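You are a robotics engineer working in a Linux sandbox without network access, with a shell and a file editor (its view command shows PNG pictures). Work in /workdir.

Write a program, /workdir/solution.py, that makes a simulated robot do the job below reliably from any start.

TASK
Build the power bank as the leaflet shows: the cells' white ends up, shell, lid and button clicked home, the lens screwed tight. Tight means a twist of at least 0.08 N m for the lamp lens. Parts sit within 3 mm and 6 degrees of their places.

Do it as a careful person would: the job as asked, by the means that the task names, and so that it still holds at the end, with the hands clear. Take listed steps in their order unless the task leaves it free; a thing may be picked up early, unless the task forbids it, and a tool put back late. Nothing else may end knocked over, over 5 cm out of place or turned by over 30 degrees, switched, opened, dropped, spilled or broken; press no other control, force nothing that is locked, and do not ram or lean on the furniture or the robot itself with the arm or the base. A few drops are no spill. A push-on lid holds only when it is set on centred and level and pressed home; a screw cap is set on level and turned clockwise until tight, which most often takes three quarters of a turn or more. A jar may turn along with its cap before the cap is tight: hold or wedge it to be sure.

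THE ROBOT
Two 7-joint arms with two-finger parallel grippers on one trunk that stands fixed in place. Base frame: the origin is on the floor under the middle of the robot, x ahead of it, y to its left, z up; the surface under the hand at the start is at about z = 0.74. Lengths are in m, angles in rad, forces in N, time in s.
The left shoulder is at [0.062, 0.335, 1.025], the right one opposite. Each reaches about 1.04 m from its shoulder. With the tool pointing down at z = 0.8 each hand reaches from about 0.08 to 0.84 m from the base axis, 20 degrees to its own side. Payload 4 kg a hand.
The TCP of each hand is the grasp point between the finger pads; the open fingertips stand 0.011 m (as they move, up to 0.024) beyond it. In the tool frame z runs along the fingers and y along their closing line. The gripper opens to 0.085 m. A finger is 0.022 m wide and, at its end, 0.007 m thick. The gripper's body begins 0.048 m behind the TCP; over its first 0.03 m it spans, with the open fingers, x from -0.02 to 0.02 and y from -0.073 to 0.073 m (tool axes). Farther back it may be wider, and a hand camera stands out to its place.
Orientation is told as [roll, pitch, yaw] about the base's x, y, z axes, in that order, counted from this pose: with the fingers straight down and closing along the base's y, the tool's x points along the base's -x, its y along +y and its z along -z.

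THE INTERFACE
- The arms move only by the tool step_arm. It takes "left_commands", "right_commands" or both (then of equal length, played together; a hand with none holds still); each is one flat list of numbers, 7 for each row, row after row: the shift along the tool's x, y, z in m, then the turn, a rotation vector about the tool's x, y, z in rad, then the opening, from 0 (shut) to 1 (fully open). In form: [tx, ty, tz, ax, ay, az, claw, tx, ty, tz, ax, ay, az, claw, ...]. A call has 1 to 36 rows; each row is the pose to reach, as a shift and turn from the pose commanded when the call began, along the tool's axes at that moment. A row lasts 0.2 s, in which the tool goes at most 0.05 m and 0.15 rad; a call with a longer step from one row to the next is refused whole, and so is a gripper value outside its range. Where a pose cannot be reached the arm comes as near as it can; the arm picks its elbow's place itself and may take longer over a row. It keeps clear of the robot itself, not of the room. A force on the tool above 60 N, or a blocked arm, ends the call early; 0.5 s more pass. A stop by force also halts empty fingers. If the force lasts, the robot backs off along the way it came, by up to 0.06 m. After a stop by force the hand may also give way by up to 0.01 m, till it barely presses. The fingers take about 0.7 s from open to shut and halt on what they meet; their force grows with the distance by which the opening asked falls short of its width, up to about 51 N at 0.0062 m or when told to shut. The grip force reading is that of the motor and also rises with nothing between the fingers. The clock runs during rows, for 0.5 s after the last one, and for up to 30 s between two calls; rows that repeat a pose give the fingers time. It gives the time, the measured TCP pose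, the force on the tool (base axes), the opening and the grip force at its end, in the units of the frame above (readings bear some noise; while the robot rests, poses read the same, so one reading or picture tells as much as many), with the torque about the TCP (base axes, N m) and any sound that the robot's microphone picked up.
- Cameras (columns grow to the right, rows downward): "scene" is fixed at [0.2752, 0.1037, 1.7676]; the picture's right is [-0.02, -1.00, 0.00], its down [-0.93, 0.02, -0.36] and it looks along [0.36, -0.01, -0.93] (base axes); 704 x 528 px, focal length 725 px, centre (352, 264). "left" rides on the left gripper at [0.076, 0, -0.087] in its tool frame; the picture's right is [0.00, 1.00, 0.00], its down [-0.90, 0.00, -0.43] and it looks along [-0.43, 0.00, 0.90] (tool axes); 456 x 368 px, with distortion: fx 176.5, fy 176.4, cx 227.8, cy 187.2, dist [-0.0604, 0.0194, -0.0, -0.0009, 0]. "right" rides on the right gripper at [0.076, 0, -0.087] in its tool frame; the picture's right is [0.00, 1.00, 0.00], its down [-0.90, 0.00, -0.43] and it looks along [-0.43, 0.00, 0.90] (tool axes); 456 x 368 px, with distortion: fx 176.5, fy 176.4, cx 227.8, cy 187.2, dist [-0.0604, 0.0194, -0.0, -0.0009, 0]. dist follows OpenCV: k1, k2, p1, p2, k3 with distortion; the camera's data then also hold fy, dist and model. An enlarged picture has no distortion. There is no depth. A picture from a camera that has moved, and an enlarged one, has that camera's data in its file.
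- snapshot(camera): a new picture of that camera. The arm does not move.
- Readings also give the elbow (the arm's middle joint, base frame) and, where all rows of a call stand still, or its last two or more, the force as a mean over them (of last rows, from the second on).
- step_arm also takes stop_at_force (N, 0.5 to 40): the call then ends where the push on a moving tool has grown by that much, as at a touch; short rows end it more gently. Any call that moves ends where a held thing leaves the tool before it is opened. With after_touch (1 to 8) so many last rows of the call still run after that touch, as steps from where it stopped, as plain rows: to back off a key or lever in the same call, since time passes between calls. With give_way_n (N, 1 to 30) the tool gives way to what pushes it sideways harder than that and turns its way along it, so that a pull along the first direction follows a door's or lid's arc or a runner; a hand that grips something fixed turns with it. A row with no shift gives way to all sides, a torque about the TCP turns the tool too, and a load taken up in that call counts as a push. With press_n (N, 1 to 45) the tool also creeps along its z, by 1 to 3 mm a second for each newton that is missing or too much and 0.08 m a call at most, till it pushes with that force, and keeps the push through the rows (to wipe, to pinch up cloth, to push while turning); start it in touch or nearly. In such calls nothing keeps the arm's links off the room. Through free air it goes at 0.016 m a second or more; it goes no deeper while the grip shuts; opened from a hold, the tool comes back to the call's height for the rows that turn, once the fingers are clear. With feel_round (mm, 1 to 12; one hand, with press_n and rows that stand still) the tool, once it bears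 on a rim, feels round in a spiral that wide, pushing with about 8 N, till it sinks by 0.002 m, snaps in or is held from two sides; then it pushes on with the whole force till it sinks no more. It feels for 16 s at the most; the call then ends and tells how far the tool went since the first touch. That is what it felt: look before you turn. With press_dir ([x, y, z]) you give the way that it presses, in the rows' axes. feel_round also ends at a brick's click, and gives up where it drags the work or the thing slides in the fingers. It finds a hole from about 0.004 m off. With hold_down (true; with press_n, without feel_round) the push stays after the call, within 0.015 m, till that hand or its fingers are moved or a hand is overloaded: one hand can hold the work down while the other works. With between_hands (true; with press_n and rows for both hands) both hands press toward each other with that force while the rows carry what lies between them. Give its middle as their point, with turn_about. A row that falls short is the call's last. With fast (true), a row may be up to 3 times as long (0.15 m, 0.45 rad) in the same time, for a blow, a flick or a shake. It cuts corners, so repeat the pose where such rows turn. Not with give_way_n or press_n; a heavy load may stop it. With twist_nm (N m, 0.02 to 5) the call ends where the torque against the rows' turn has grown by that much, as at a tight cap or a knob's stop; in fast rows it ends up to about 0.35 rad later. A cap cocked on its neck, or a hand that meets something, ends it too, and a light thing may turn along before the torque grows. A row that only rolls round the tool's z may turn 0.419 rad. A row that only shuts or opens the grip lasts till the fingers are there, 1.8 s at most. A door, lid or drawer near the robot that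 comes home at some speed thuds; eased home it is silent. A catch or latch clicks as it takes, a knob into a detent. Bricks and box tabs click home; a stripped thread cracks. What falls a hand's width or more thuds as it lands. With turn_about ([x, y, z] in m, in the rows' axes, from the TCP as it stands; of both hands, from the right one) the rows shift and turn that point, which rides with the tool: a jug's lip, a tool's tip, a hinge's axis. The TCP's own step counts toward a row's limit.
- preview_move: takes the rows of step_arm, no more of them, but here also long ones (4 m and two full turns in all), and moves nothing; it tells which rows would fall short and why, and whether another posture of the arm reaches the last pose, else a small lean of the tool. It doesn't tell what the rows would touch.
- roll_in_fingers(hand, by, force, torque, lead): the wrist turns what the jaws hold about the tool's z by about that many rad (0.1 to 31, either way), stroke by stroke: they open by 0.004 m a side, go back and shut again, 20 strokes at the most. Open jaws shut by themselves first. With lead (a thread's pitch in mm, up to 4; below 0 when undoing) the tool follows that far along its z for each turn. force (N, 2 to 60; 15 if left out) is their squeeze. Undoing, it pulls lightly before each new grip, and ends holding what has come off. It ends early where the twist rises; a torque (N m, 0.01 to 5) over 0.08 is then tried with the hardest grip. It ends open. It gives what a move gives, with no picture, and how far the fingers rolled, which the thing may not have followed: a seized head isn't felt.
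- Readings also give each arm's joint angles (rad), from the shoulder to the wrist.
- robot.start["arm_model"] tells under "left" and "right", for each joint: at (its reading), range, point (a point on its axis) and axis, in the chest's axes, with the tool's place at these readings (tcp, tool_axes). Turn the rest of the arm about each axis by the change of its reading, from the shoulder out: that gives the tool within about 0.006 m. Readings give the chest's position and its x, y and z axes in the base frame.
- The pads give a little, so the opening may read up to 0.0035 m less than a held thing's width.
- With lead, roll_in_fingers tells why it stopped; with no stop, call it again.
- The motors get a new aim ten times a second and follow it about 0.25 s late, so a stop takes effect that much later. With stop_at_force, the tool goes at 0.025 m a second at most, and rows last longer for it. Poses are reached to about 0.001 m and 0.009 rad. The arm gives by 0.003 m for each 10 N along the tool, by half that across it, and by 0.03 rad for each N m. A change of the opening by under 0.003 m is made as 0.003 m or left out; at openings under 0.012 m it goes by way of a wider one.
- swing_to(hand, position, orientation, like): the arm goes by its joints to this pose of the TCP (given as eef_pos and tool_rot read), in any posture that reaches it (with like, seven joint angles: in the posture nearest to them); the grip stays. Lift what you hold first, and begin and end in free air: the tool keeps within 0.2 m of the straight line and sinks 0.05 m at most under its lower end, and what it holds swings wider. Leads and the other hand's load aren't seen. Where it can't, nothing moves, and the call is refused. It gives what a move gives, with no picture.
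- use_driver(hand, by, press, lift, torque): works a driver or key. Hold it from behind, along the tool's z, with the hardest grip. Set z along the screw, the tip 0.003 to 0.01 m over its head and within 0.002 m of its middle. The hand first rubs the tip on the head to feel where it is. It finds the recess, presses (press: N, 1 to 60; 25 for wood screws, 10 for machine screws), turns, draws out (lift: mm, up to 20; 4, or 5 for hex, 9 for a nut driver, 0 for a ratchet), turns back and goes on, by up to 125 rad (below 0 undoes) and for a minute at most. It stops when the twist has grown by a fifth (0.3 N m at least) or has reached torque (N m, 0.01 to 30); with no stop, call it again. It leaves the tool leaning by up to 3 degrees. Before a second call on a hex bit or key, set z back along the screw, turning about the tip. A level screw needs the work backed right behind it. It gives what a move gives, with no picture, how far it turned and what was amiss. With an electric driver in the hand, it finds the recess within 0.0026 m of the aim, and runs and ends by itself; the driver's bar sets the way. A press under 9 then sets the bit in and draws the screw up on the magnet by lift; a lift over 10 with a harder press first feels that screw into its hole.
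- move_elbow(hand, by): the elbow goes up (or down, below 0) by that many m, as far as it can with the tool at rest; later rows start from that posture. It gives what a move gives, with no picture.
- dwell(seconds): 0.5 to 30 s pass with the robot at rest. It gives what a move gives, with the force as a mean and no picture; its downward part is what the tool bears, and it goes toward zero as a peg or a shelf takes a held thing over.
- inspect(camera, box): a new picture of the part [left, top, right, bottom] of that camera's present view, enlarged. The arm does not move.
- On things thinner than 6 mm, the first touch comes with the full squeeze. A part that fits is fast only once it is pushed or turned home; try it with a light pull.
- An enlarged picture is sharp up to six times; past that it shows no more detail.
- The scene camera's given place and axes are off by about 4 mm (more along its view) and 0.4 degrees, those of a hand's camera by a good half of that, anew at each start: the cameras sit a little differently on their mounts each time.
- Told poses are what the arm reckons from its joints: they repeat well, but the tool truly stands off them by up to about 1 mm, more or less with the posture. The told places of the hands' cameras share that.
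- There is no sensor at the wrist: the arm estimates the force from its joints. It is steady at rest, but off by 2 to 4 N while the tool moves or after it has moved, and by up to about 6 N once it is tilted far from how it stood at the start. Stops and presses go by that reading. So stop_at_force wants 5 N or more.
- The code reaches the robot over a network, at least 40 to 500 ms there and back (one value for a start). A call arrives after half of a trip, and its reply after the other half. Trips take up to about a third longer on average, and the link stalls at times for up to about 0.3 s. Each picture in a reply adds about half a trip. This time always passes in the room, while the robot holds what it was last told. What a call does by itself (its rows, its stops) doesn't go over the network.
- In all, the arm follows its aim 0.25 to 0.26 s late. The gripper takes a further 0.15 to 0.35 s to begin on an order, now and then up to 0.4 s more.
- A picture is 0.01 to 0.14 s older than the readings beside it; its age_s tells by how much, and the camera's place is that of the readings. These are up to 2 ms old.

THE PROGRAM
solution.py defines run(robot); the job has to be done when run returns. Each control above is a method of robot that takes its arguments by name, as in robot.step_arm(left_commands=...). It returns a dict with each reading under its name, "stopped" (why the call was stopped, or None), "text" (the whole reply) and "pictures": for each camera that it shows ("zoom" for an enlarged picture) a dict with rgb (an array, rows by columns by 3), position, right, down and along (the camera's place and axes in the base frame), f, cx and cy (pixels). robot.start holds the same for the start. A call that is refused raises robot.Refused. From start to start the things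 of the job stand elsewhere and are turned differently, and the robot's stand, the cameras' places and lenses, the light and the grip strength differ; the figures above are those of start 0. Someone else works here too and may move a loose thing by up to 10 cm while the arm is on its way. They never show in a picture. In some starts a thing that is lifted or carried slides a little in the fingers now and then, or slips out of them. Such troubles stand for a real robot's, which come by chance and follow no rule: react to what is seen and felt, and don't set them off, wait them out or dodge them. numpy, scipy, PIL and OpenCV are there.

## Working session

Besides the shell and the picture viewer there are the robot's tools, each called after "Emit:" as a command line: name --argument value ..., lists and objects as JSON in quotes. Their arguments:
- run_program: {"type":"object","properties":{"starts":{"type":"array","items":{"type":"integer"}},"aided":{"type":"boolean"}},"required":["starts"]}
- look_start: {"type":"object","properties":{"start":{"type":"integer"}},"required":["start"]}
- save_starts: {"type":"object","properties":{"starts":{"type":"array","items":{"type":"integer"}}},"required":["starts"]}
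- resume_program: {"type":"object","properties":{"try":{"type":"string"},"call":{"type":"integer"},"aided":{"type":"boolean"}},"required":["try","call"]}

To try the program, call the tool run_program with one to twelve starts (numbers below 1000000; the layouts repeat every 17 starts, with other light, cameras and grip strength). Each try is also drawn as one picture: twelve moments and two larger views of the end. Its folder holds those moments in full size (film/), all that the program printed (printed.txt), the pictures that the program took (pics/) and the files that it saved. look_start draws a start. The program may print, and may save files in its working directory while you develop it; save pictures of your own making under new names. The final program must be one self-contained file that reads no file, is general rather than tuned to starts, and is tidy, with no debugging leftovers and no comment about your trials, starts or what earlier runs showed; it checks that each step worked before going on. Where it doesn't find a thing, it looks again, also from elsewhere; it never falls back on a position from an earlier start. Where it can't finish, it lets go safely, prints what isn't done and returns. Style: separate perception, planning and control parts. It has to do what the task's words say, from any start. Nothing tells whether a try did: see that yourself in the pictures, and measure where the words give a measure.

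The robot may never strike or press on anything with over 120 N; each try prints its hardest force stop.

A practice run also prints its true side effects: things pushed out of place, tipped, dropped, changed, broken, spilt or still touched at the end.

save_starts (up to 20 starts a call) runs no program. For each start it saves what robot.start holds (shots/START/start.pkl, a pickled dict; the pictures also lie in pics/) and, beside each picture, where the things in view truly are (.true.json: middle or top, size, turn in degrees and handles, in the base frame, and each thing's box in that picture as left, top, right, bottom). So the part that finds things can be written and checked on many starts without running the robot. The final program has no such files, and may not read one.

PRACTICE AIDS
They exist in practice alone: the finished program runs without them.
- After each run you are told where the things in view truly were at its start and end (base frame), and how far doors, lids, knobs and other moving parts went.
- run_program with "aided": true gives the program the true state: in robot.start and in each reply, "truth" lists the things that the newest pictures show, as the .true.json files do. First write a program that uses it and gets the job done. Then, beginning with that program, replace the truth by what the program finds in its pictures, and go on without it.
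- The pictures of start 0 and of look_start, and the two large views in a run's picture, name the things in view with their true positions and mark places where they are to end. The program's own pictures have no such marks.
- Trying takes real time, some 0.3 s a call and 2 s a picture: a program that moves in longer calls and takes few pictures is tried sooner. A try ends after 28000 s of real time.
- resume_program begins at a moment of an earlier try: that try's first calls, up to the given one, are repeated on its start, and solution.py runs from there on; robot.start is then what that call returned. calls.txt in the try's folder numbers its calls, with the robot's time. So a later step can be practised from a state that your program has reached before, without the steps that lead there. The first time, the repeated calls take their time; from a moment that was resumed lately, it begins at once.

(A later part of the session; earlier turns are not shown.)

```bash
cd /workdir && cat src/d_kinematics.py src/e_planner.py
```

```text
# ======================================================================================== planning

class Kinematics:
    """One arm's joint angles for tool poses, with the elbow straight above the line from shoulder to wrist."""

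    LOWEST = np.array([-2.0, 0.15, -0.1, 0.42, -1.9, 0.3, -2.72])
    HIGHEST = np.array([2.0, 2.0, 0.1, 2.35, 1.9, 1.9, 2.72])

    def __init__(self, model, chest):
        points, axes = np.array(model["point"]), np.array(model["axis"])
        tool = Rotation.from_matrix(np.array(model["tool_axes"]).T).as_matrix()
        for k in reversed(range(7)):
            back = turn(-model["at"][k] * unit(axes[k]))
            tool, axes[k:] = back @ tool, axes[k:] @ back.T
        self.upright_tool = tool
        self.signs = np.sign(axes[:, 1] + axes[:, 2])
        self.shoulder = apply(chest, points[1])
        self.upper, self.fore, self.hand = np.linalg.norm(np.diff([*points[1::2], model["tcp"]], axis=0), axis=1)

    def solve(self, poses):
        """For an array of poses: joint angles, whether they are well inside their ranges, and the wrist's places."""
        poses = np.reshape(poses, (-1, 4, 4))
        wrists = poses[:, :3, 3] - self.hand * poses[:, :3, 2]
        reach = wrists - self.shoulder
        span = np.linalg.norm(reach, axis=1)
        bend = np.arccos(np.clip((span ** 2 - self.upper ** 2 - self.fore ** 2) / (2 * self.upper * self.fore), -1, 1))
        lean = np.arccos(reach[:, 2] / span) - np.arctan2(self.fore * np.sin(bend), self.upper + self.fore * np.cos(bend))
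        heading = np.arctan2(reach[:, 1], reach[:, 0])
        forearm = Rotation.from_euler("ZY", np.c_[heading, lean + bend]).as_matrix()
        wrist = forearm.transpose(0, 2, 1) @ poses[:, :3, :3] @ self.upright_tool.T
        joints = self.signs * np.c_[heading, lean, 0 * lean, bend, np.arctan2(wrist[:, 1, 2], wrist[:, 0, 2]),
                                    np.arccos(np.clip(wrist[:, 2, 2], -1, 1)), np.arctan2(wrist[:, 2, 1], -wrist[:, 2, 0])]
        inside = ((joints > self.LOWEST) & (joints < self.HIGHEST)).all(1)
        return joints, inside, wrists

    def strain(self, poses):
        """A cost for each pose that grows toward the ends of the joints' ranges, and is infinite beyond them."""
        joints, inside, _ = self.solve(poses)
        room = np.minimum(joints - self.LOWEST, self.HIGHEST - joints)[:, [1, 3, 4, 5, 6]]
        return np.where(inside, 0.02 * np.abs(joints[:, 6]) + (np.maximum(0.3 - room, 0) ** 2).sum(1) * 5, np.inf)

    def swung_elbows(self, poses):
        """The elbow's places once it has swung into the plane of shoulder, wrist and tool, as the arm tends to let it."""
        reach = poses[:, :3, 3] - self.hand * poses[:, :3, 2] - self.shoulder
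        span = np.linalg.norm(reach, axis=1, keepdims=True)
        along = np.minimum((self.upper ** 2 - self.fore ** 2 + span ** 2) / (2 * span), self.upper)
        outward = np.cross(reach, np.cross(reach, poses[:, :3, 2]))
        outward /= np.linalg.norm(outward, axis=1, keepdims=True) + 1e-12
        return self.shoulder + along * reach / span + np.sqrt(self.upper ** 2 - along ** 2) * outward

    def drawn_in(self, pose):
        """The pose, moved level toward the shoulder if it is out of reach."""
        reach = pose[:3, 3] - self.hand * pose[:3, 2] - self.shoulder
        most = np.sqrt(max((self.upper + self.fore - 0.014) ** 2 - reach[2] ** 2, 0))
        return shifted(pose, -unit(reach * [1, 1, 0]) * max(np.linalg.norm(reach[:2]) - most, 0))
def cloud(boxes, spacing):
    return np.float32(np.concatenate([surface_points(low, high, spacing=spacing) for low, high in boxes]))


PALM_CLOUD = np.r_[cloud(PALM_BOXES[:4], 20 * MM), cloud(PALM_BOXES[4:], 30 * MM)]


def finger_cloud(opening):
    boxes = finger_boxes(opening)
    return np.r_[cloud(boxes[:6], 9 * MM), cloud(boxes[6:], 16 * MM)]


class Terrain:
    """The height of what stands on the bench, on a millimetre grid."""

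    CORNER, SHAPE = np.array([-0.1, -0.9]), (1300, 1800)

    def __init__(self, bench, parts):
        self.heights, self._widened = np.full(self.SHAPE, 2.0, np.float32), {}
        self._draw(apply(bench.mat, box_corners([*WORK_AREA[0], 0], [*WORK_AREA[1], 0])), TABLE)
        self._draw(apply(bench.mat, box_corners(MAT.low - 2 * MM, MAT.high + 2 * MM)), MAT_TOP)
        pose, ((low, high),) = bench.leaflet
        for up in np.arange(0, high[2], 5 * MM):
            strip = apply(pose, box_corners([low[0], 0, up], [high[0], 0, high[2] + 0.2]))
            self._draw(strip, strip[:, 2].min() + 5 * MM)
        lumps = [apply(part.pose, surface_points(low, high, part.kind.round, 1.0)) for part in parts for low, high in part.kind.boxes]
        for lump in sorted(lumps, key=lambda points: points[:, 2].max()):
            self._draw(lump, lump[:, 2].max())

    def _draw(self, points, height):
        cells = np.round((points[:, :2] - self.CORNER) / MM).astype(np.int32)
        cv2.fillConvexPoly(self.heights, cv2.convexHull(np.ascontiguousarray(cells[:, ::-1])), float(height))

    def under(self, points, margin):
        """The greatest height within a margin round each point."""
        size = 2 * round(margin / MM) + 1
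        if size not in self._widened:
            shape = cv2.MORPH_ELLIPSE if size < 16 else cv2.MORPH_RECT
            self._widened[size] = cv2.dilate(self.heights, cv2.getStructuringElement(shape, (size, size)))
        rows, columns = (((points[..., k] - np.float32(self.CORNER[k])) * 1000 + 0.5).astype(np.int32).clip(0, self.SHAPE[k] - 1)
                         for k in (0, 1))
        return self._widened[size][rows, columns]

    def clearance(self, poses, points, margin):
        """For each pose, how far the points that ride on it stay above the terrain."""
        poses = np.float32(poses)
        world = np.float32(points) @ poses[:, :3, :3].transpose(0, 2, 1) + poses[:, None, :3, 3]
        return (world[..., 2] - self.under(world, margin)).min(1)


@dataclass
class Leg:
    """One carry. Spin turns the part into the look-alike pose that the grip is meant for; goal is that pose's end."""
    part: Part
    side: str
    grip: Grip
    spin: np.ndarray
    goal: np.ndarray
    to_seat: bool
    cost: float

    @property
    def tool(self):
        return self.part.pose @ self.spin @ self.grip.tool


class Planner:
    """Chooses arms, grips, places to set things down and to look from, and the ways there."""

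    SIDES, YAWS = ("left", "right"), np.arange(0, 360, 22.5) * DEG
    HOVER, ELBOW_ROOM, MOST_TILT, REGRIP_COST = 55 * MM, 0.14, 63 * DEG, 2.0

    def __init__(self, bench, kinematics):
        self.bench, self.kinematics = bench, kinematics
        right = np.array([0.46, -0.42, 1.03])
        self.parks = {"left": tool_down([0.45, 0.48, 1.03], 90 * DEG),
                      "right": tool_down(right + max(0.2 - bench.from_wall(right), 0) * Y, -90 * DEG)}

    def strain(self, side, poses):
        """The cost of poses for an arm: infinite out of reach, and near the trunk, the wall or the parked hand."""
        poses = np.reshape(poses, (-1, 4, 4))
        other = self.parks["right" if side == "left" else "left"][:2, 3]
        hand = poses[:, :2, 3] - np.array([0, 0.5, 1])[:, None, None] * self.kinematics[side].hand * poses[:, :2, 2]
        free = ((np.linalg.norm(hand - other, axis=-1) > 0.21) & (hand[..., 0] > 0.24)).all(0)
        free &= self.bench.from_wall(self.kinematics[side].swung_elbows(poses)) > self.ELBOW_ROOM
        return np.where(free, self.kinematics[side].strain(poses), np.inf)

    def crowding(self, terrain, tools, grip):
        """A cost for the hand coming to tool poses along its fingers: infinite where it would touch something."""
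        fingers = np.r_[finger_cloud(grip.opening), cloud(finger_boxes(grip.width)[:4], 20 * MM)]
        costs = np.zeros(len(tools))
        for back in np.linspace(0, self.HOVER, 3):
            open_ = np.flatnonzero(np.isfinite(costs) & ((back == 0) | (tools[:, 2, 2] > -0.999)))
            poses = tools[open_] @ make_pose(-back * Z)
            for points, least, roomy in ((fingers, 2 * MM, 7 * MM), (PALM_CLOUD, 7 * MM, 20 * MM)):
                spare = 0.6 * MM if points is fingers else 4 * MM
                costs[open_] += np.where(terrain.clearance(poses, points, least) < spare, np.inf, 0)
                costs[open_] += 0.4 * (back == 0) * (terrain.clearance(poses, points, roomy) < spare)
        return costs

    def hold_costs(self, kind, poses, terrain, askew, lift=0.06, allowed=None, choice=None):
        """What it costs to hold a part at poses, by pose, arm, grip and spin. Askew is how far the jaws may be off level."""
        choice = choice or GRIPS[kind]
        costs = np.full((len(poses), 2, len(choice), kind.symmetry), np.inf)
        spun = np.reshape(poses, (-1, 1, 4, 4)) @ kind.spins
        for index, grip in enumerate(choice):
            tools = spun @ grip.tool
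            usable = (tools[..., 2, 2] < -np.cos(self.MOST_TILT)) & (np.abs(tools[..., 2, 1]) < np.sin(askew))
            which, spin = np.nonzero(usable if allowed is None else usable & allowed(grip, tools))
            if len(which) == 0:
                continue
            tools = tools[which, spin]
            stops = np.array([tools, tools @ make_pose(-self.HOVER * Z), make_pose(lift * Z) @ tools])
            strain = np.array([self.strain(side, stops).reshape(3, -1).max(0) for side in self.SIDES])
            reached = np.isfinite(strain).any(0)
            strain[:, reached] += self.crowding(terrain, tools[reached], grip)
            costs[which, :, index, spin] = (strain + grip.cost + 1 + tools[:, 2, 2] + np.abs(tools[:, 2, 1])).T
        return costs

    def seat_costs(self, seat, goal):
        def allowed(grip, tools):
            local = inverse(goal) @ tools
            fits = grip.final & (np.linalg.norm(local[..., :2, 3] - np.array(seat.aside) * MM, axis=-1) < MM)
            return fits if seat.across is None else fits & (np.abs(local[..., :3, 1] @ seat.across) > 0.999)
        terrain = Terrain(self.bench, [part for part in self.bench.loose if part.kind is not seat.kind])
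        return self.hold_costs(seat.kind, [goal], terrain, 5 * DEG, self.bench.top_of_build() - goal[2, 3] + 0.02, allowed)[0]

    def free_spots(self, terrain, radius):
        """Points on the mat, or on the table before it, that are flat and have room round them."""
        spots = apply(self.bench.mat, grid(np.arange(-270, 271, 60), (-215, -100, -50, 0, 50), [0]) * MM)
        spots[:, 2] = self.bench.floor(spots)
        return spots[(terrain.under(spots, radius + 0.02) <= MAT_TOP + MM) & (np.abs(self.bench.within_mat(spots)) > radius)]

    def set_downs(self, part, terrain):
        """Poses in which a part can be left to rest, and a cost for each."""
        kind = part.kind
        spots = self.free_spots(terrain, np.linalg.norm((kind.high - kind.low)[:2]) / 2)
        rests = [kind.resting(top, yaw, np.zeros(3)) for top in kind.tops[:2] if top[2] >= 0 for yaw in self.YAWS
                 if top is not Z or yaw < 2 * np.pi / kind.symmetry - DEG]
        poses = np.array([shifted(rest, spot) for spot in spots for rest in rests]).reshape(-1, 4, 4)
        free = terrain.clearance(poses, cloud([(kind.low, kind.high)], 15 * MM), 6 * MM) > -MM
        costs = 0.5 * np.linalg.norm(poses[:, :3, 3] - part.middle, axis=1) + 0.5 * (self.bench.within_mat(poses[:, :3, 3]) < 0)
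        return poses[free], costs[free]

    def next_leg(self, parts, seat):
        """The best next carry toward filling a seat with one of the parts; if they are hemmed in, one that makes room."""
        goal = seat.on(self.bench.built_in(seat.base).pose)
        legs = [self.staging_leg(part) for part in self.bench.loose if part.kind is not seat.kind and self.hemmed_in_later(part)]
        if not any(legs):
            legs = [self.direct_leg(part, seat, goal) for part in parts if part.told_apart]
        if not any(legs):
            legs = [self.staging_leg(part, seat, goal) for part in parts]
        if not any(legs):
            legs = [self.righting_leg(part) for part in parts if part.kind in RIGHTING_GRIPS and part.pose[2, 2] < 0.98]
        if any(legs):
            return min(filter(None, legs), key=lambda leg: leg.cost + np.linalg.norm(leg.part.middle - goal[:3, 3]))
        middles = np.array([part.middle for part in parts] + [goal[:3, 3]])
        others = sorted(set(self.bench.loose) - set(parts), key=lambda other: np.linalg.norm(middles - other.middle, axis=1).min())
        return next(filter(None, map(self.staging_leg, others[:3])), None)

    def hemmed_in_later(self, part):
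        """Whether a part lies so close to the build that the hand will not get at it once that has grown."""
        finished = Part(FINISHED, self.bench.built[0].pose)
        return np.linalg.norm(part.middle - finished.middle) < 0.17 and np.isinf(self.take_costs(part, [finished])).all()

    def take_costs(self, part, things, choice=None):
        return self.hold_costs(part.kind, [part.pose], Terrain(self.bench, things), 25 * DEG, choice=choice)[0]

    def direct_leg(self, part, seat, goal):
        """The best way to carry a part straight to its seat, if there is one."""
        start = self.take_costs(part, self.bench.things(part))
        return self._best_leg(part, start, self.seat_costs(seat, goal)[None], [goal], True)

    def staging_leg(self, part, seat=None, goal=None):
        """The first of several carries that bring a part to its seat or, with no seat given, one that takes it elsewhere."""
        start = self.take_costs(part, self.bench.things(part))
        terrain = Terrain(self.bench, [*self.bench.things(part), Part(FINISHED, self.bench.built[0].pose)])
        poses, onward = self.set_downs(part, terrain)
        if np.isinf(start).all() or len(poses) == 0:
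            return None
        holds = self.hold_costs(part.kind, poses, terrain, 2 * DEG)
        if seat is None:
            onward += np.where(np.linalg.norm(poses[:, :3, 3] - part.middle, axis=1) > 0.12, 0, np.inf)
        else:
            each, to_go = holds.min(-1), self.seat_costs(seat, goal).min(-1)
            for _ in range(3):
                from_spot = onward + self.REGRIP_COST + (each + to_go).min((1, 2))
                to_go = np.minimum(to_go, (each + from_spot[:, None, None]).min(0))
            onward = from_spot
        return self._best_leg(part, start, holds + onward[:, None, None, None], poses, False)

    def righting_leg(self, part):
        """A carry that turns a tumbled part as far toward upright as the hand can: let go there, it drops flat."""
        kind, choice = part.kind, RIGHTING_GRIPS[part.kind]
        start = self.take_costs(part, self.bench.things(part), choice)
        terrain = Terrain(self.bench, [*self.bench.things(part), Part(FINISHED, self.bench.built[0].pose)])
        spots = self.free_spots(terrain, kind.radius)
        options = [(arm, index, self.righted(kind, choice[index], most))
                   for arm, index in np.argwhere(np.isfinite(start.min(-1))) for most in np.array([58, 47, 36]) * DEG]
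        costs = [start[arm, index].min() + 4 * angle_between(held[:3, 2], Z) for arm, index, held in options]
        for best in np.argsort(costs):
            arm, index, held = options[best]
            poses = np.reshape([make_pose(spot, turn(yaw * Z)) @ held for spot in spots for yaw in self.YAWS], (-1, 4, 4))
            ends = self.hold_costs(kind, poses, terrain, 60 * DEG, choice=[choice[index]])[:, arm, 0, 0]
            ends += np.linalg.norm(poses[:, :3, 3] - part.middle, axis=1) + (self.bench.within_mat(poses[:, :3, 3]) < 0)
            if np.isfinite(ends).any():
                spin = kind.spins[start[arm, index].argmin()]
                return Leg(part, self.SIDES[arm], choice[index], spin, poses[ends.argmin()], False, costs[best])
        return None

    @staticmethod
    def righted(kind, grip, most_tilt):
        """The most upright pose, just touching the floor at the origin, of a part in a hand that tilts no more than that."""
        back = -grip.tool[:3, 2]
        way = turn_vector(turn_onto(back, Z))
        held = make_pose(rotation=turn_onto(turn(way * min(1, most_tilt / (np.linalg.norm(way) + 1e-9))) @ back, Z))
        fingers = apply(held @ grip.tool, np.r_[finger_cloud(grip.width), finger_cloud(grip.opening)])
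        lowest = min(apply(held, kind.skin)[:, 2].min(), fingers[:, 2].min() - 1.5 * MM)
        return shifted(held, -apply(held, kind.middle) * [1, 1, 0] - lowest * Z)

    def _best_leg(self, part, start, ends, poses, to_seat):
        totals = start.min(-1) + ends.min(-1)
        which, arm, grip = np.unravel_index(totals.argmin(), totals.shape)
        if np.isinf(totals.min()):
            return None
        spin, end_spin = part.kind.spins[[start[arm, grip].argmin(), ends[which, arm, grip].argmin()]]
        return Leg(part, self.SIDES[arm], GRIPS[part.kind][grip], spin, poses[which] @ end_spin, to_seat, totals.min())

    def viewpoint(self, point, height, bearing, slant, active):
        """An arm, if need be not the active one, and an upright tool pose that see a point as nearly as may be from a bearing."""
        yaws = np.arange(0, 2 * np.pi, 15 * DEG)
        eyes = [point + height * (Z - np.tan(slant) * turn(yaw * Z) @ X) for yaw in yaws]
        tools = np.array([tool_down(eye, yaw) @ make_pose(-CAMERA_MOUNT[:3, 3]) for eye, yaw in zip(eyes, yaws)])
        hand = np.r_[PALM_CLOUD, finger_cloud(FULL_OPENING)]
        clear = Terrain(self.bench, self.bench.things()).clearance(tools, hand, 15 * MM) > 20 * MM
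        costs = np.array([self.strain(side, tools) + 0.3 * (side != active) for side in self.SIDES])
        costs += np.where(clear, np.abs(wrap(yaws + np.pi - bearing)), np.inf)
        arm, best = np.unravel_index(costs.argmin(), costs.shape)
        return (self.SIDES[arm], tools[best]) if np.isfinite(costs.min()) else None

    def look_past_load(self, side, over):
        """A pose beside one over the build, from which the camera sees the build past the part in the fingers."""
        poses = np.array([over @ make_pose([-aside, 0, -0.025]) for aside in (0.065, 0.045, 0.025)])
        return next((pose for pose, strain in zip(poses, self.strain(side, poses)) if np.isfinite(strain)), over)

    def route(self, side, start, joints, goal, opening, load):
        """Up, across and down to a goal, above all that may be in the way: the two upper poses, and the roll between them."""
        kinematics = self.kinematics[side]
        wanted = (kinematics.solve(kinematics.drawn_in(goal))[0][0, 6] - joints[6]) * kinematics.signs[6]
        roll = wanted + wrap(tilt_and_roll(start, goal)[1] - wanted)
        poses = np.array(between(start, goal, np.linspace(0, 1, 40), roll))
        poses[:, 2, 3] = 0
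        terrain = Terrain(self.bench, self.bench.things())
        tallest = max([MAT_TOP, *(part.skin[:, 2].max() for part in self.bench.loose)])
        terrain.heights = np.where(terrain.heights > 1.5, tallest, np.maximum(terrain.heights, tallest)).astype(np.float32)
        height = 20 * MM - terrain.clearance(poses, np.r_[PALM_CLOUD, finger_cloud(opening), load], 20 * MM).min()
        return [shifted(pose, max(height - pose[2, 3], 0) * Z) for pose in (start, goal)], roll
```

```bash
cd /workdir && cat src/c_worldfind.py src/f_arm.py
```

```text
# ======================================================================================== perception: finding things

class Bench:
    """What is known to be where: the mat, the loose parts, the parts built in, fixtures, and spots not made out."""

    def __init__(self, mat):
        self.mat = mat
        self.leaflet = mat @ make_pose(LEAFLET_FOOT * Y, turn(-LEAFLET_LEAN * X)), LEAFLET
        self.loose, self.built, self.fixtures, self.puzzles = [], [], [], []

    def things(self, *but):
        return [part for part in self.loose + self.built + self.fixtures if part not in but]

    def built_in(self, kind):
        return next(part for part in self.built if part.kind is kind)

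    def top_of_build(self):
        return max(part.skin[:, 2].max() for part in self.built)

    def add(self, part):
        """Notes a part that was found, in place of what was thought to be there or to be it."""
        if part.kind is HOLDER:
            if not self.built:
                yaw = np.arctan2(*aligned(part, self.mat)[1::-1, 0])
                self.built.append(Part(HOLDER, make_pose([*part.pose[:2, 3], MAT_TOP], turn(yaw * Z))))
            return
        self.loose = [other for other in self.loose if np.linalg.norm(other.middle - part.middle) > 15 * MM
                      and (other.kind is not part.kind or part.kind is CELL or part.doubtful)] + [part]
        if part.kind is BOARD and part.pose[2, 3] > self.floor(part.middle) + BOARD.stand / 2 and not self.fixtures:
            self.fixtures.append(Part(STAND, part.pose))

    def leads(self, kind):
        """Points where there may be a part of this kind that is not known for sure."""
        return ([part.middle for part in self.loose if part.kind is kind and part.doubtful]
                + [spot for spot, kinds in self.puzzles if kind in kinds])

    def within_mat(self, points):
        """How far points are inside the mat's edge, seen from above."""
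        return (MAT.high[:2] - np.abs(apply(inverse(self.mat), points)[..., :2])).min(-1)

    def floor(self, points, doubt=0.0):
        return np.where(self.within_mat(points) > -doubt, MAT_TOP, TABLE)

    def settled(self, part, eye):
        """The part moved along the line of sight just so far that it can be touching the floor."""
        skin, sight = part.skin, part.middle - eye
        gaps = [(skin[:, 2] - self.floor(skin, doubt)).min() for doubt in (4 * MM, -4 * MM)]
        return replace(part, pose=shifted(part.pose, -np.clip(0, gaps[0] - part.kind.stand, gaps[1]) * sight / sight[2]))

    def from_wall(self, points):
        return SIDE_WALL - apply(inverse(self.mat), points)[..., 0]

    def in_work_area(self, points):
        local = apply(inverse(self.mat), points)[..., :2]
        return ((local > WORK_AREA[0]) & (local < WORK_AREA[1])).all(-1)

    def on_edge(self, part):
        """Whether a part is at the mat's edge, where it may lean."""
        skin = part.skin
        inside = self.within_mat(skin[skin[:, 2] < skin[:, 2].min() + 8 * MM])
        return inside.min() < 4 * MM and inside.max() > -4 * MM


def colour_logs(view, blur):
    return np.log(cv2.GaussianBlur(view.rgb, (0, 0), blur) + 4).transpose(2, 0, 1)


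def hues(red, green, blue):
    """Which of the logarithms of colours are of which hue."""
    purple, warm = (blue - green > 0.22) & (red - green > 0.03), (red - green > 0.33) & (red - blue > 0.4)
    return {"purple": purple, "warm": warm, "green": green - red > 0.15, "plain": (green - red < 0.15) & ~purple & ~warm}


def mat_pixels(view):
    """Columns and rows of the largest green area."""
    red, green, blue = colour_logs(view, 1.0)
    mask = np.uint8((green - red > 0.17) & (green - blue > 0.02) & (view.rgb[..., 1] > 40))
    count, labels, stats, _ = cv2.connectedComponentsWithStats(cv2.morphologyEx(mask, cv2.MORPH_OPEN, np.ones((3, 3))))
    return np.argwhere(labels == (1 + stats[1:, cv2.CC_STAT_AREA].argmax() if count > 1 else -1))[:, ::-1]


def white_balance(view):
    """Gains that give the mat its own colour; even ones if too little of it shows."""
    columns, rows = mat_pixels(view).T
    if len(rows) < 1500:
        return np.ones(3)
    gains = MAT_COLOUR / np.median(view.rgb[rows, columns], axis=0)
    return gains / gains.mean()


def find_mat(views):
    """The mat's pose from views that between them show all its edges; None if they do not."""
    points = np.concatenate([np.zeros((0, 3)), *(view.on_plane(mat_pixels(view), MAT_TOP) for view in views)])
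    if len(points) == 0:
        return None
    corners = cv2.boxPoints(cv2.minAreaRect(np.float32(points[:, :2])))
    short, long = sorted(np.diff(corners[:3], axis=0), key=np.linalg.norm)
    if np.abs(np.linalg.norm([long, short], axis=1) - 2 * MAT.high[:2]).max() > 25 * MM:
        return None
    along = long * -np.sign(long[1])
    return make_pose([*corners.mean(0), MAT_TOP], turn(np.arctan2(along[1], along[0]) * Z))


def silhouette(view, bodies, margin=0.0):
    mask = np.zeros(view.size[::-1], np.uint8)
    for pose, boxes in bodies:
        for low, high in boxes:
            corners = apply(pose, box_corners(low - margin, high + margin))
            if ((corners - view.eye) @ view.camera[:3, 2]).max() > 0:
                cv2.fillConvexPoly(mask, cv2.convexHull(np.int32(view.project(corners).clip(-9000, 9000))), 1)
    return mask > 0


def background(level, mask, blur):
    """The smooth brightness of the surface that fills most of a mask."""
    usual = np.float32(mask & (np.abs(level - np.median(level[mask] if mask.any() else 0)) < 0.25))
    return cv2.GaussianBlur(level * usual, (0, 0), blur) / (cv2.GaussianBlur(usual, (0, 0), blur) + 1e-9)


def colour_masks(view, bench):
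    """Where on the bench a view shows each of the colours that parts have."""
    floor = view.on_plane(np.indices(view.size).T, MAT_TOP)
    scale = view.scale(view.on_plane(view.size / 2, MAT_TOP))
    red, green, blue = logs = colour_logs(view, 0.7 * MM * scale)
    level, inside = logs.mean(0), bench.within_mat(floor)
    steep = np.linalg.norm(floor - view.eye, axis=-1) < 1.9 * (view.eye[2] - MAT_TOP)
    usable = steep & bench.in_work_area(floor) & ~silhouette(view, [view.fingers, bench.leaflet])
    on_mat = inside > 6 * MM
    contrast = level - np.where(on_mat, background(level, usable & on_mat, 0.02 * scale),
                                background(level, usable & (inside < -6 * MM), 0.02 * scale))
    hue = hues(red, green, blue)
    masks = {"purple": (hue["purple"], 2), "warm": (hue["warm"], 3),
             "green": (green - red > np.where(inside > -12 * MM, 0.55, 0.25), 2),
             "dark": (hue["plain"] & (contrast < np.where(on_mat, 0.1, -0.5)), 5),
             "pale": (hue["plain"] & (contrast > np.where(on_mat, 0.4, 0.1)), 3),
             "black": (on_mat & (level < cv2.GaussianBlur(level, (0, 0), 4 * MM * scale) - 0.45), 2)}
    return {colour: cv2.morphologyEx(np.uint8(mask & usable), cv2.MORPH_OPEN, np.ones([int(grain * MM * scale) | 1] * 2)) > 0
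            for colour, (mask, grain) in masks.items()}


def next_blob(view, masks, explained):
    """The most telling patch of colour not yet explained: its mask, its middle, and the kinds large enough to be it."""
    least = {"purple": 25, "warm": 40, "green": 100, "dark": 200, "pale": 40, "black": 7}
    for colour, mask in masks.items():
        count, labels, stats, centres = cv2.connectedComponentsWithStats(np.uint8(mask & ~explained))
        if count > 1:
            best = 1 + stats[1:, cv2.CC_STAT_AREA].argmax()
            area = stats[best, cv2.CC_STAT_AREA] / view.scale(view.on_plane(centres[best], MAT_TOP + 0.02)) ** 2
            if area > least[colour] * MM ** 2:
                return labels == best, centres[best], [kind for kind in KINDS_BY_COLOUR[colour] if area < 6 * kind.radius ** 2]
    return None


def resting_guesses(view, bench, kind, pixel):
    """A part with its middle at a pixel, in every way that it can rest."""
    guesses = []
    for top in kind.tops:
        upright = abs(top[2]) > 0.5
        span = 2 * np.pi if kind is LID and top is Z else 0 if upright and kind.round else np.pi / 2 if kind is BUTTON else np.pi
        for raised in {0.0, kind.stand * (top is Z)}:
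            height = kind.resting(top, 0, np.zeros(3))[2] @ np.r_[kind.middle, 1] + raised
            floor = float(bench.floor(view.on_plane(pixel, MAT_TOP + height)))
            point = np.r_[view.on_plane(pixel, floor + height)[:2], floor + raised]
            guesses += [Part(kind, kind.resting(top, yaw, point)) for yaw in np.arange(0, span + 1e-3, 6 * DEG)]
    return guesses


def fit_loose(view, bench, guess):
    """Fits a part that lies flat or, at the mat's edge or where that explains the picture better, leans."""
    flat = polish(view, [guess], slack((4, 4, 0.7), (0.2, 0.2, 8)))
    on_edge = bench.on_edge(flat.parts[0])
    if flat.support < 0.2 or not on_edge and flat.support > 0.7:
        return flat
    leaning = flat
    for height in (3, 1, 0.5):
        leaning = refine([view], [bench.settled(leaning.parts[0], view.eye)], slack((3, 3, height), 6), reaches=(6, 4, 3))
    return leaning if leaning.support > flat.support + (0.03 if on_edge else 0.15) else flat


def vetted(views, fit):
    """A fit whose support is cut where little of the part is in sight, or where what is there is not of its hue."""
    part, in_sight, of_hue = fit.parts[0], [], []
    points = part.middle + 0.85 * (part.skin - part.middle)
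    for view in views:
        shown = view.shows(points)
        in_sight.append(shown.mean())
        of_hue.append(hues(*np.log(view.sample("any", view.project(points[::3])).T + 4))[part.kind.hue][shown[::3]])
    of_hue = np.concatenate(of_hue)
    return replace(fit, support=fit.support * min(max(in_sight) / 0.5, 1) * min(of_hue.sum() / (0.35 * len(of_hue) + 1), 1))


def identify(view, bench, kinds, point):
    """The fit of a resting part of one of these kinds that best explains the picture round a point."""
    fits = [vetted([view], fit_loose(view, bench, guess)) for kind in kinds for guess in
            search([view], resting_guesses(view, bench, kind, view.project(point)), 8 * MM + 0.45 * kind.radius, kind.grain)]
    return max(fits, key=lambda fit: fit.evidence)


def tumbled_guesses(kind, floor_point):
    """A part above a point, in attitudes some 15 degrees apart that give it all its different looks."""
    tops = [turn(azimuth * Z) @ turn(polar * Y) @ Z for polar in np.arange(0, 181, 15) * DEG for azimuth in
            np.linspace(0, 2 * np.pi / kind.symmetry, int(23 * np.sin(polar) / kind.symmetry) + 1, endpoint=False)]
    return [Part(kind, kind.resting(top, yaw, floor_point)) for top in tops for yaw in np.arange(0, 360, 15) * DEG]


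def has_room(part, bench, others):
    """Whether a part can be where it is: not in the floor, nor inside another."""
    skin, core = part.skin, apply(part.pose, part.kind.boxes[0].mean(0))
    inside = [((boxes[:, 0] < local) & (local < boxes[:, 1])).all(1).any()
              for pose, boxes in (other.body for other in others) for local in [apply(inverse(pose), core)]]
    return not any(inside) and (skin[:, 2] - bench.floor(skin, -4 * MM)).min() > -4 * MM


def locate(views, bench, kind, point, hints):
    """The best fit to several views of a part near a point, in any attitude, on the floor or on what stands there."""
    radius, grain, others = 15 * MM + 0.6 * kind.radius, kind.radius / 15, views[0].parts
    tops = [part.skin[:, 2].max() for part in others if np.linalg.norm((part.middle - point)[:2]) < radius + part.kind.radius]
    starts = list(hints)
    for level in {float(bench.floor(point)), *[top for top in [max(tops, default=0)] if top > MAT_TOP + 15 * MM]}:
        guesses = tumbled_guesses(kind, np.r_[point[:2], level])
        found = search(views, guesses, radius, grain, depths=np.arange(-9 * MM, 22 * MM, 2 * grain), tries=40)
        starts += [part for part in found if has_room(part, bench, others) and vetted(views, Fit([part], 1)).support > 0.7][:8]
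    fits = []
    for start in starts:
        guesses = [replace(start, pose=start.pose @ kind.turned(vector)) for vector in grid(*[(-6 * DEG, 0, 6 * DEG)] * 3)]
        nearer = search(views, guesses, 2 * grain, kind.grain, depths=np.linspace(-3, 3, 7) * grain, tries=1)
        fits.append(vetted(views, refine(views, nearer, slack(4, 8))))
    return max((fit for fit in fits if has_room(fit.parts[0], bench, others)), key=lambda fit: fit.evidence, default=Fit([]))
# ======================================================================================== control

class Arm:
    """One arm with its gripper and camera."""

    ROW_TIME, ROW_SHIFT, ROW_TURN, CALL_TURN, TOUCH = 0.2, 0.045, 0.14, 2.6, 9.0

    def __init__(self, robot, side):
        self.robot, self.side = robot, side
        chest = make_pose(robot.start["chest position"], np.transpose(robot.start["chest axes"]))
        self.kinematics = Kinematics(robot.start["arm_model"][side], chest)
        self.lens = robot.start["pictures"][side]
        self.mount, self.gains, self.reading_error = CAMERA_MOUNT, np.ones(3), np.zeros(3)
        self.opening, self.snaps = FULL_OPENING, 0
        self._note(robot.start)

    def _note(self, reply):
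        rotation = Rotation.from_euler("xyz", reply[self.side + "_tool_rot"]).as_matrix() @ TOOL_DOWN
        self.pose = make_pose(reply[self.side + "_eef_pos"] + self.reading_error, rotation)
        self.joints, self.elbow = np.array(reply[self.side + "_joint angles"]), np.array(reply[self.side + "_elbow"])
        self.width = reply[self.side + "_width"]
        self.snaps += "snap" in reply.get("text", "").partition("heard:")[2]
        return reply

    def _call(self, control, **arguments):
        try:
            return getattr(self.robot, control)(**arguments)
        except self.robot.Refused as refusal:
            raise Trouble(f"{control} was refused: {refusal}") from None

    def play(self, poses, **guards):
        """Runs the tool through the poses, one a row; returns why it stopped early, if it did."""
        poses, stopped = list(poses), None
        while poses and not stopped:
            step = difference(self.pose, poses[0])
            if np.linalg.norm(step[:3]) > 0.0499 or np.linalg.norm(step[3:]) > 0.1499:
                return "the arm fell short of its path"
            rows = []
            while poses and len(rows) < 36 and np.linalg.norm(difference(self.pose, poses[0])[3:]) < self.CALL_TURN:
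                rows += [[*difference(self.pose, poses.pop(0)), self.opening / FULL_OPENING]]
            reply = self._call("step_arm", **{self.side + "_commands": np.ravel(rows).tolist()}, **guards)
            stopped = self._note(reply)["stopped"]
        return stopped

    def line(self, start, goal, pace=1.0, roll=None):
        """Poses, a row apart and easing in and out, on the straight way to a goal."""
        tilt, short_roll = tilt_and_roll(start, goal)
        roll = short_roll if roll is None else roll
        rows = max(distance(start, goal) / self.ROW_SHIFT, np.hypot(np.linalg.norm(tilt), roll) / self.ROW_TURN)
        speeds = np.r_[0.5, np.ones(int(rows / pace)), 0.5]
        return between(start, goal, np.cumsum(speeds) / speeds.sum(), roll)

    def move(self, goal, pace=1.0, **guards):
        return self.play([*self.line(self.pose, goal, pace), goal, goal], **guards)

    def set_opening(self, opening):
        self.opening = float(np.clip(opening, 0, FULL_OPENING))
        return self.play([self.pose] * 2)

    def feel_to(self, goal, near, speed=0.012):
        """Moves slowly to a goal or until the tool touches something; tells whether it came that near to the goal.

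        The force reading is rough, so a touch farther off counts only once it is felt twice at the same place.
        """
        for _ in range(4):
            start = self.pose
            stopped = self.move(goal, speed * self.ROW_TIME / self.ROW_SHIFT, stop_at_force=self.TOUCH) or ""
            if distance(self.pose, goal) < near or distance(self.pose, start) < MM or "force" not in stopped:
                break
        return distance(self.pose, goal) < near

    def press_until_click(self):
        """Presses along the fingers, harder and harder; tells whether something clicked."""
        snaps = self.snaps
        for force in (15, 25, 32, 39, 45):
            if self.snaps == snaps:
                self.play([self.pose] * 8, press_n=force)
        return self.snaps > snaps

    def screw(self, angle, torque, pitch):
        """Turns what is between the fingers; returns how far, and whether that torque ended it."""
        reply = self._note(self._call("roll_in_fingers", hand=self.side, by=angle, force=15, torque=torque,
                                      lead=float(np.sign(angle) * pitch / MM)))
        return abs(reply["fingers rolled"]), "torque" in (reply["stopped"] or "")

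    def swing(self, goal):
        """Goes by the joints into the elbow-up posture at a goal."""
        angles = Rotation.from_matrix(goal[:3, :3] @ TOOL_DOWN).as_euler("xyz")
        self._note(self._call("swing_to", hand=self.side, position=goal[:3, 3].tolist(), orientation=angles.tolist(),
                              like=self.kinematics.solve(goal)[0][0].tolist()))

    def wound_up(self):
        """Whether the joints have drifted far from the elbow-up posture."""
        return np.abs(self.joints - self.kinematics.solve(self.pose)[0][0]).max() > 1.3

    def look(self, points):
        """An enlarged picture that takes in the points. Its camera's pose tells the tool's better than the readings do."""
        local = apply(inverse(self.pose @ self.mount), points)
        flat = local[:, :2] / np.maximum(local[:, 2:], 0.3 * np.linalg.norm(local, axis=1, keepdims=True))
        squared = (flat ** 2).sum(1, keepdims=True).clip(0, 3)
        k1, k2 = self.lens["dist"][:2]
        pixels = self.lens["f"] * flat * (1 + k1 * squared + k2 * squared ** 2) + [self.lens["cx"], self.lens["cy"]]
        full = np.array(self.lens["rgb"].shape[1::-1])
        pixels = pixels.clip(0, full)
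        size = full * np.clip((np.ptp(pixels, axis=0) / full).max(), 1 / 6, 1)
        corner = np.clip((pixels.min(0) + pixels.max(0) - size) / 2, 0, full - size)
        window = np.r_[corner, corner + size].round().astype(int).tolist()
        picture = self._call("inspect", camera=self.side, box=window)["pictures"]["zoom"]
        axes = Rotation.from_matrix(np.transpose([picture["right"], picture["down"], picture["along"]])).as_matrix()
        tool = make_pose(picture["position"], axes) @ inverse(CAMERA_MOUNT)
        self.reading_error = self.reading_error + tool[:3, 3] - self.pose[:3, 3]
        self.pose = tool
        return View(picture, tool @ self.mount, tool, self.width, self.gains)

    def look_at(self, point, radius):
        return self.look(point + radius * circle(2 / MM, 0, count=8) @ (self.pose @ self.mount)[:3, :3].T)

    def look_wide(self):
        return self.look(apply(self.pose @ self.mount, rectangle(6, 6, 1)))

    def calibrate(self):
        """Finds how the camera sits on the gripper."""
        for opening in (0.059, 0.045, 0.07):
            self.set_opening(opening)
            tip, side = fingertip(opening), opening / 2 + 0.016
            pads = box_corners([0.011, -side, tip - 0.045], [0.011, side, tip + 0.006])
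            mount = calibrate(self.look(apply(self.pose, pads)), self.width)
            if mount is not None:
                self.mount = mount
                return
        raise Trouble(f"the {self.side} camera does not show its fingers")
```

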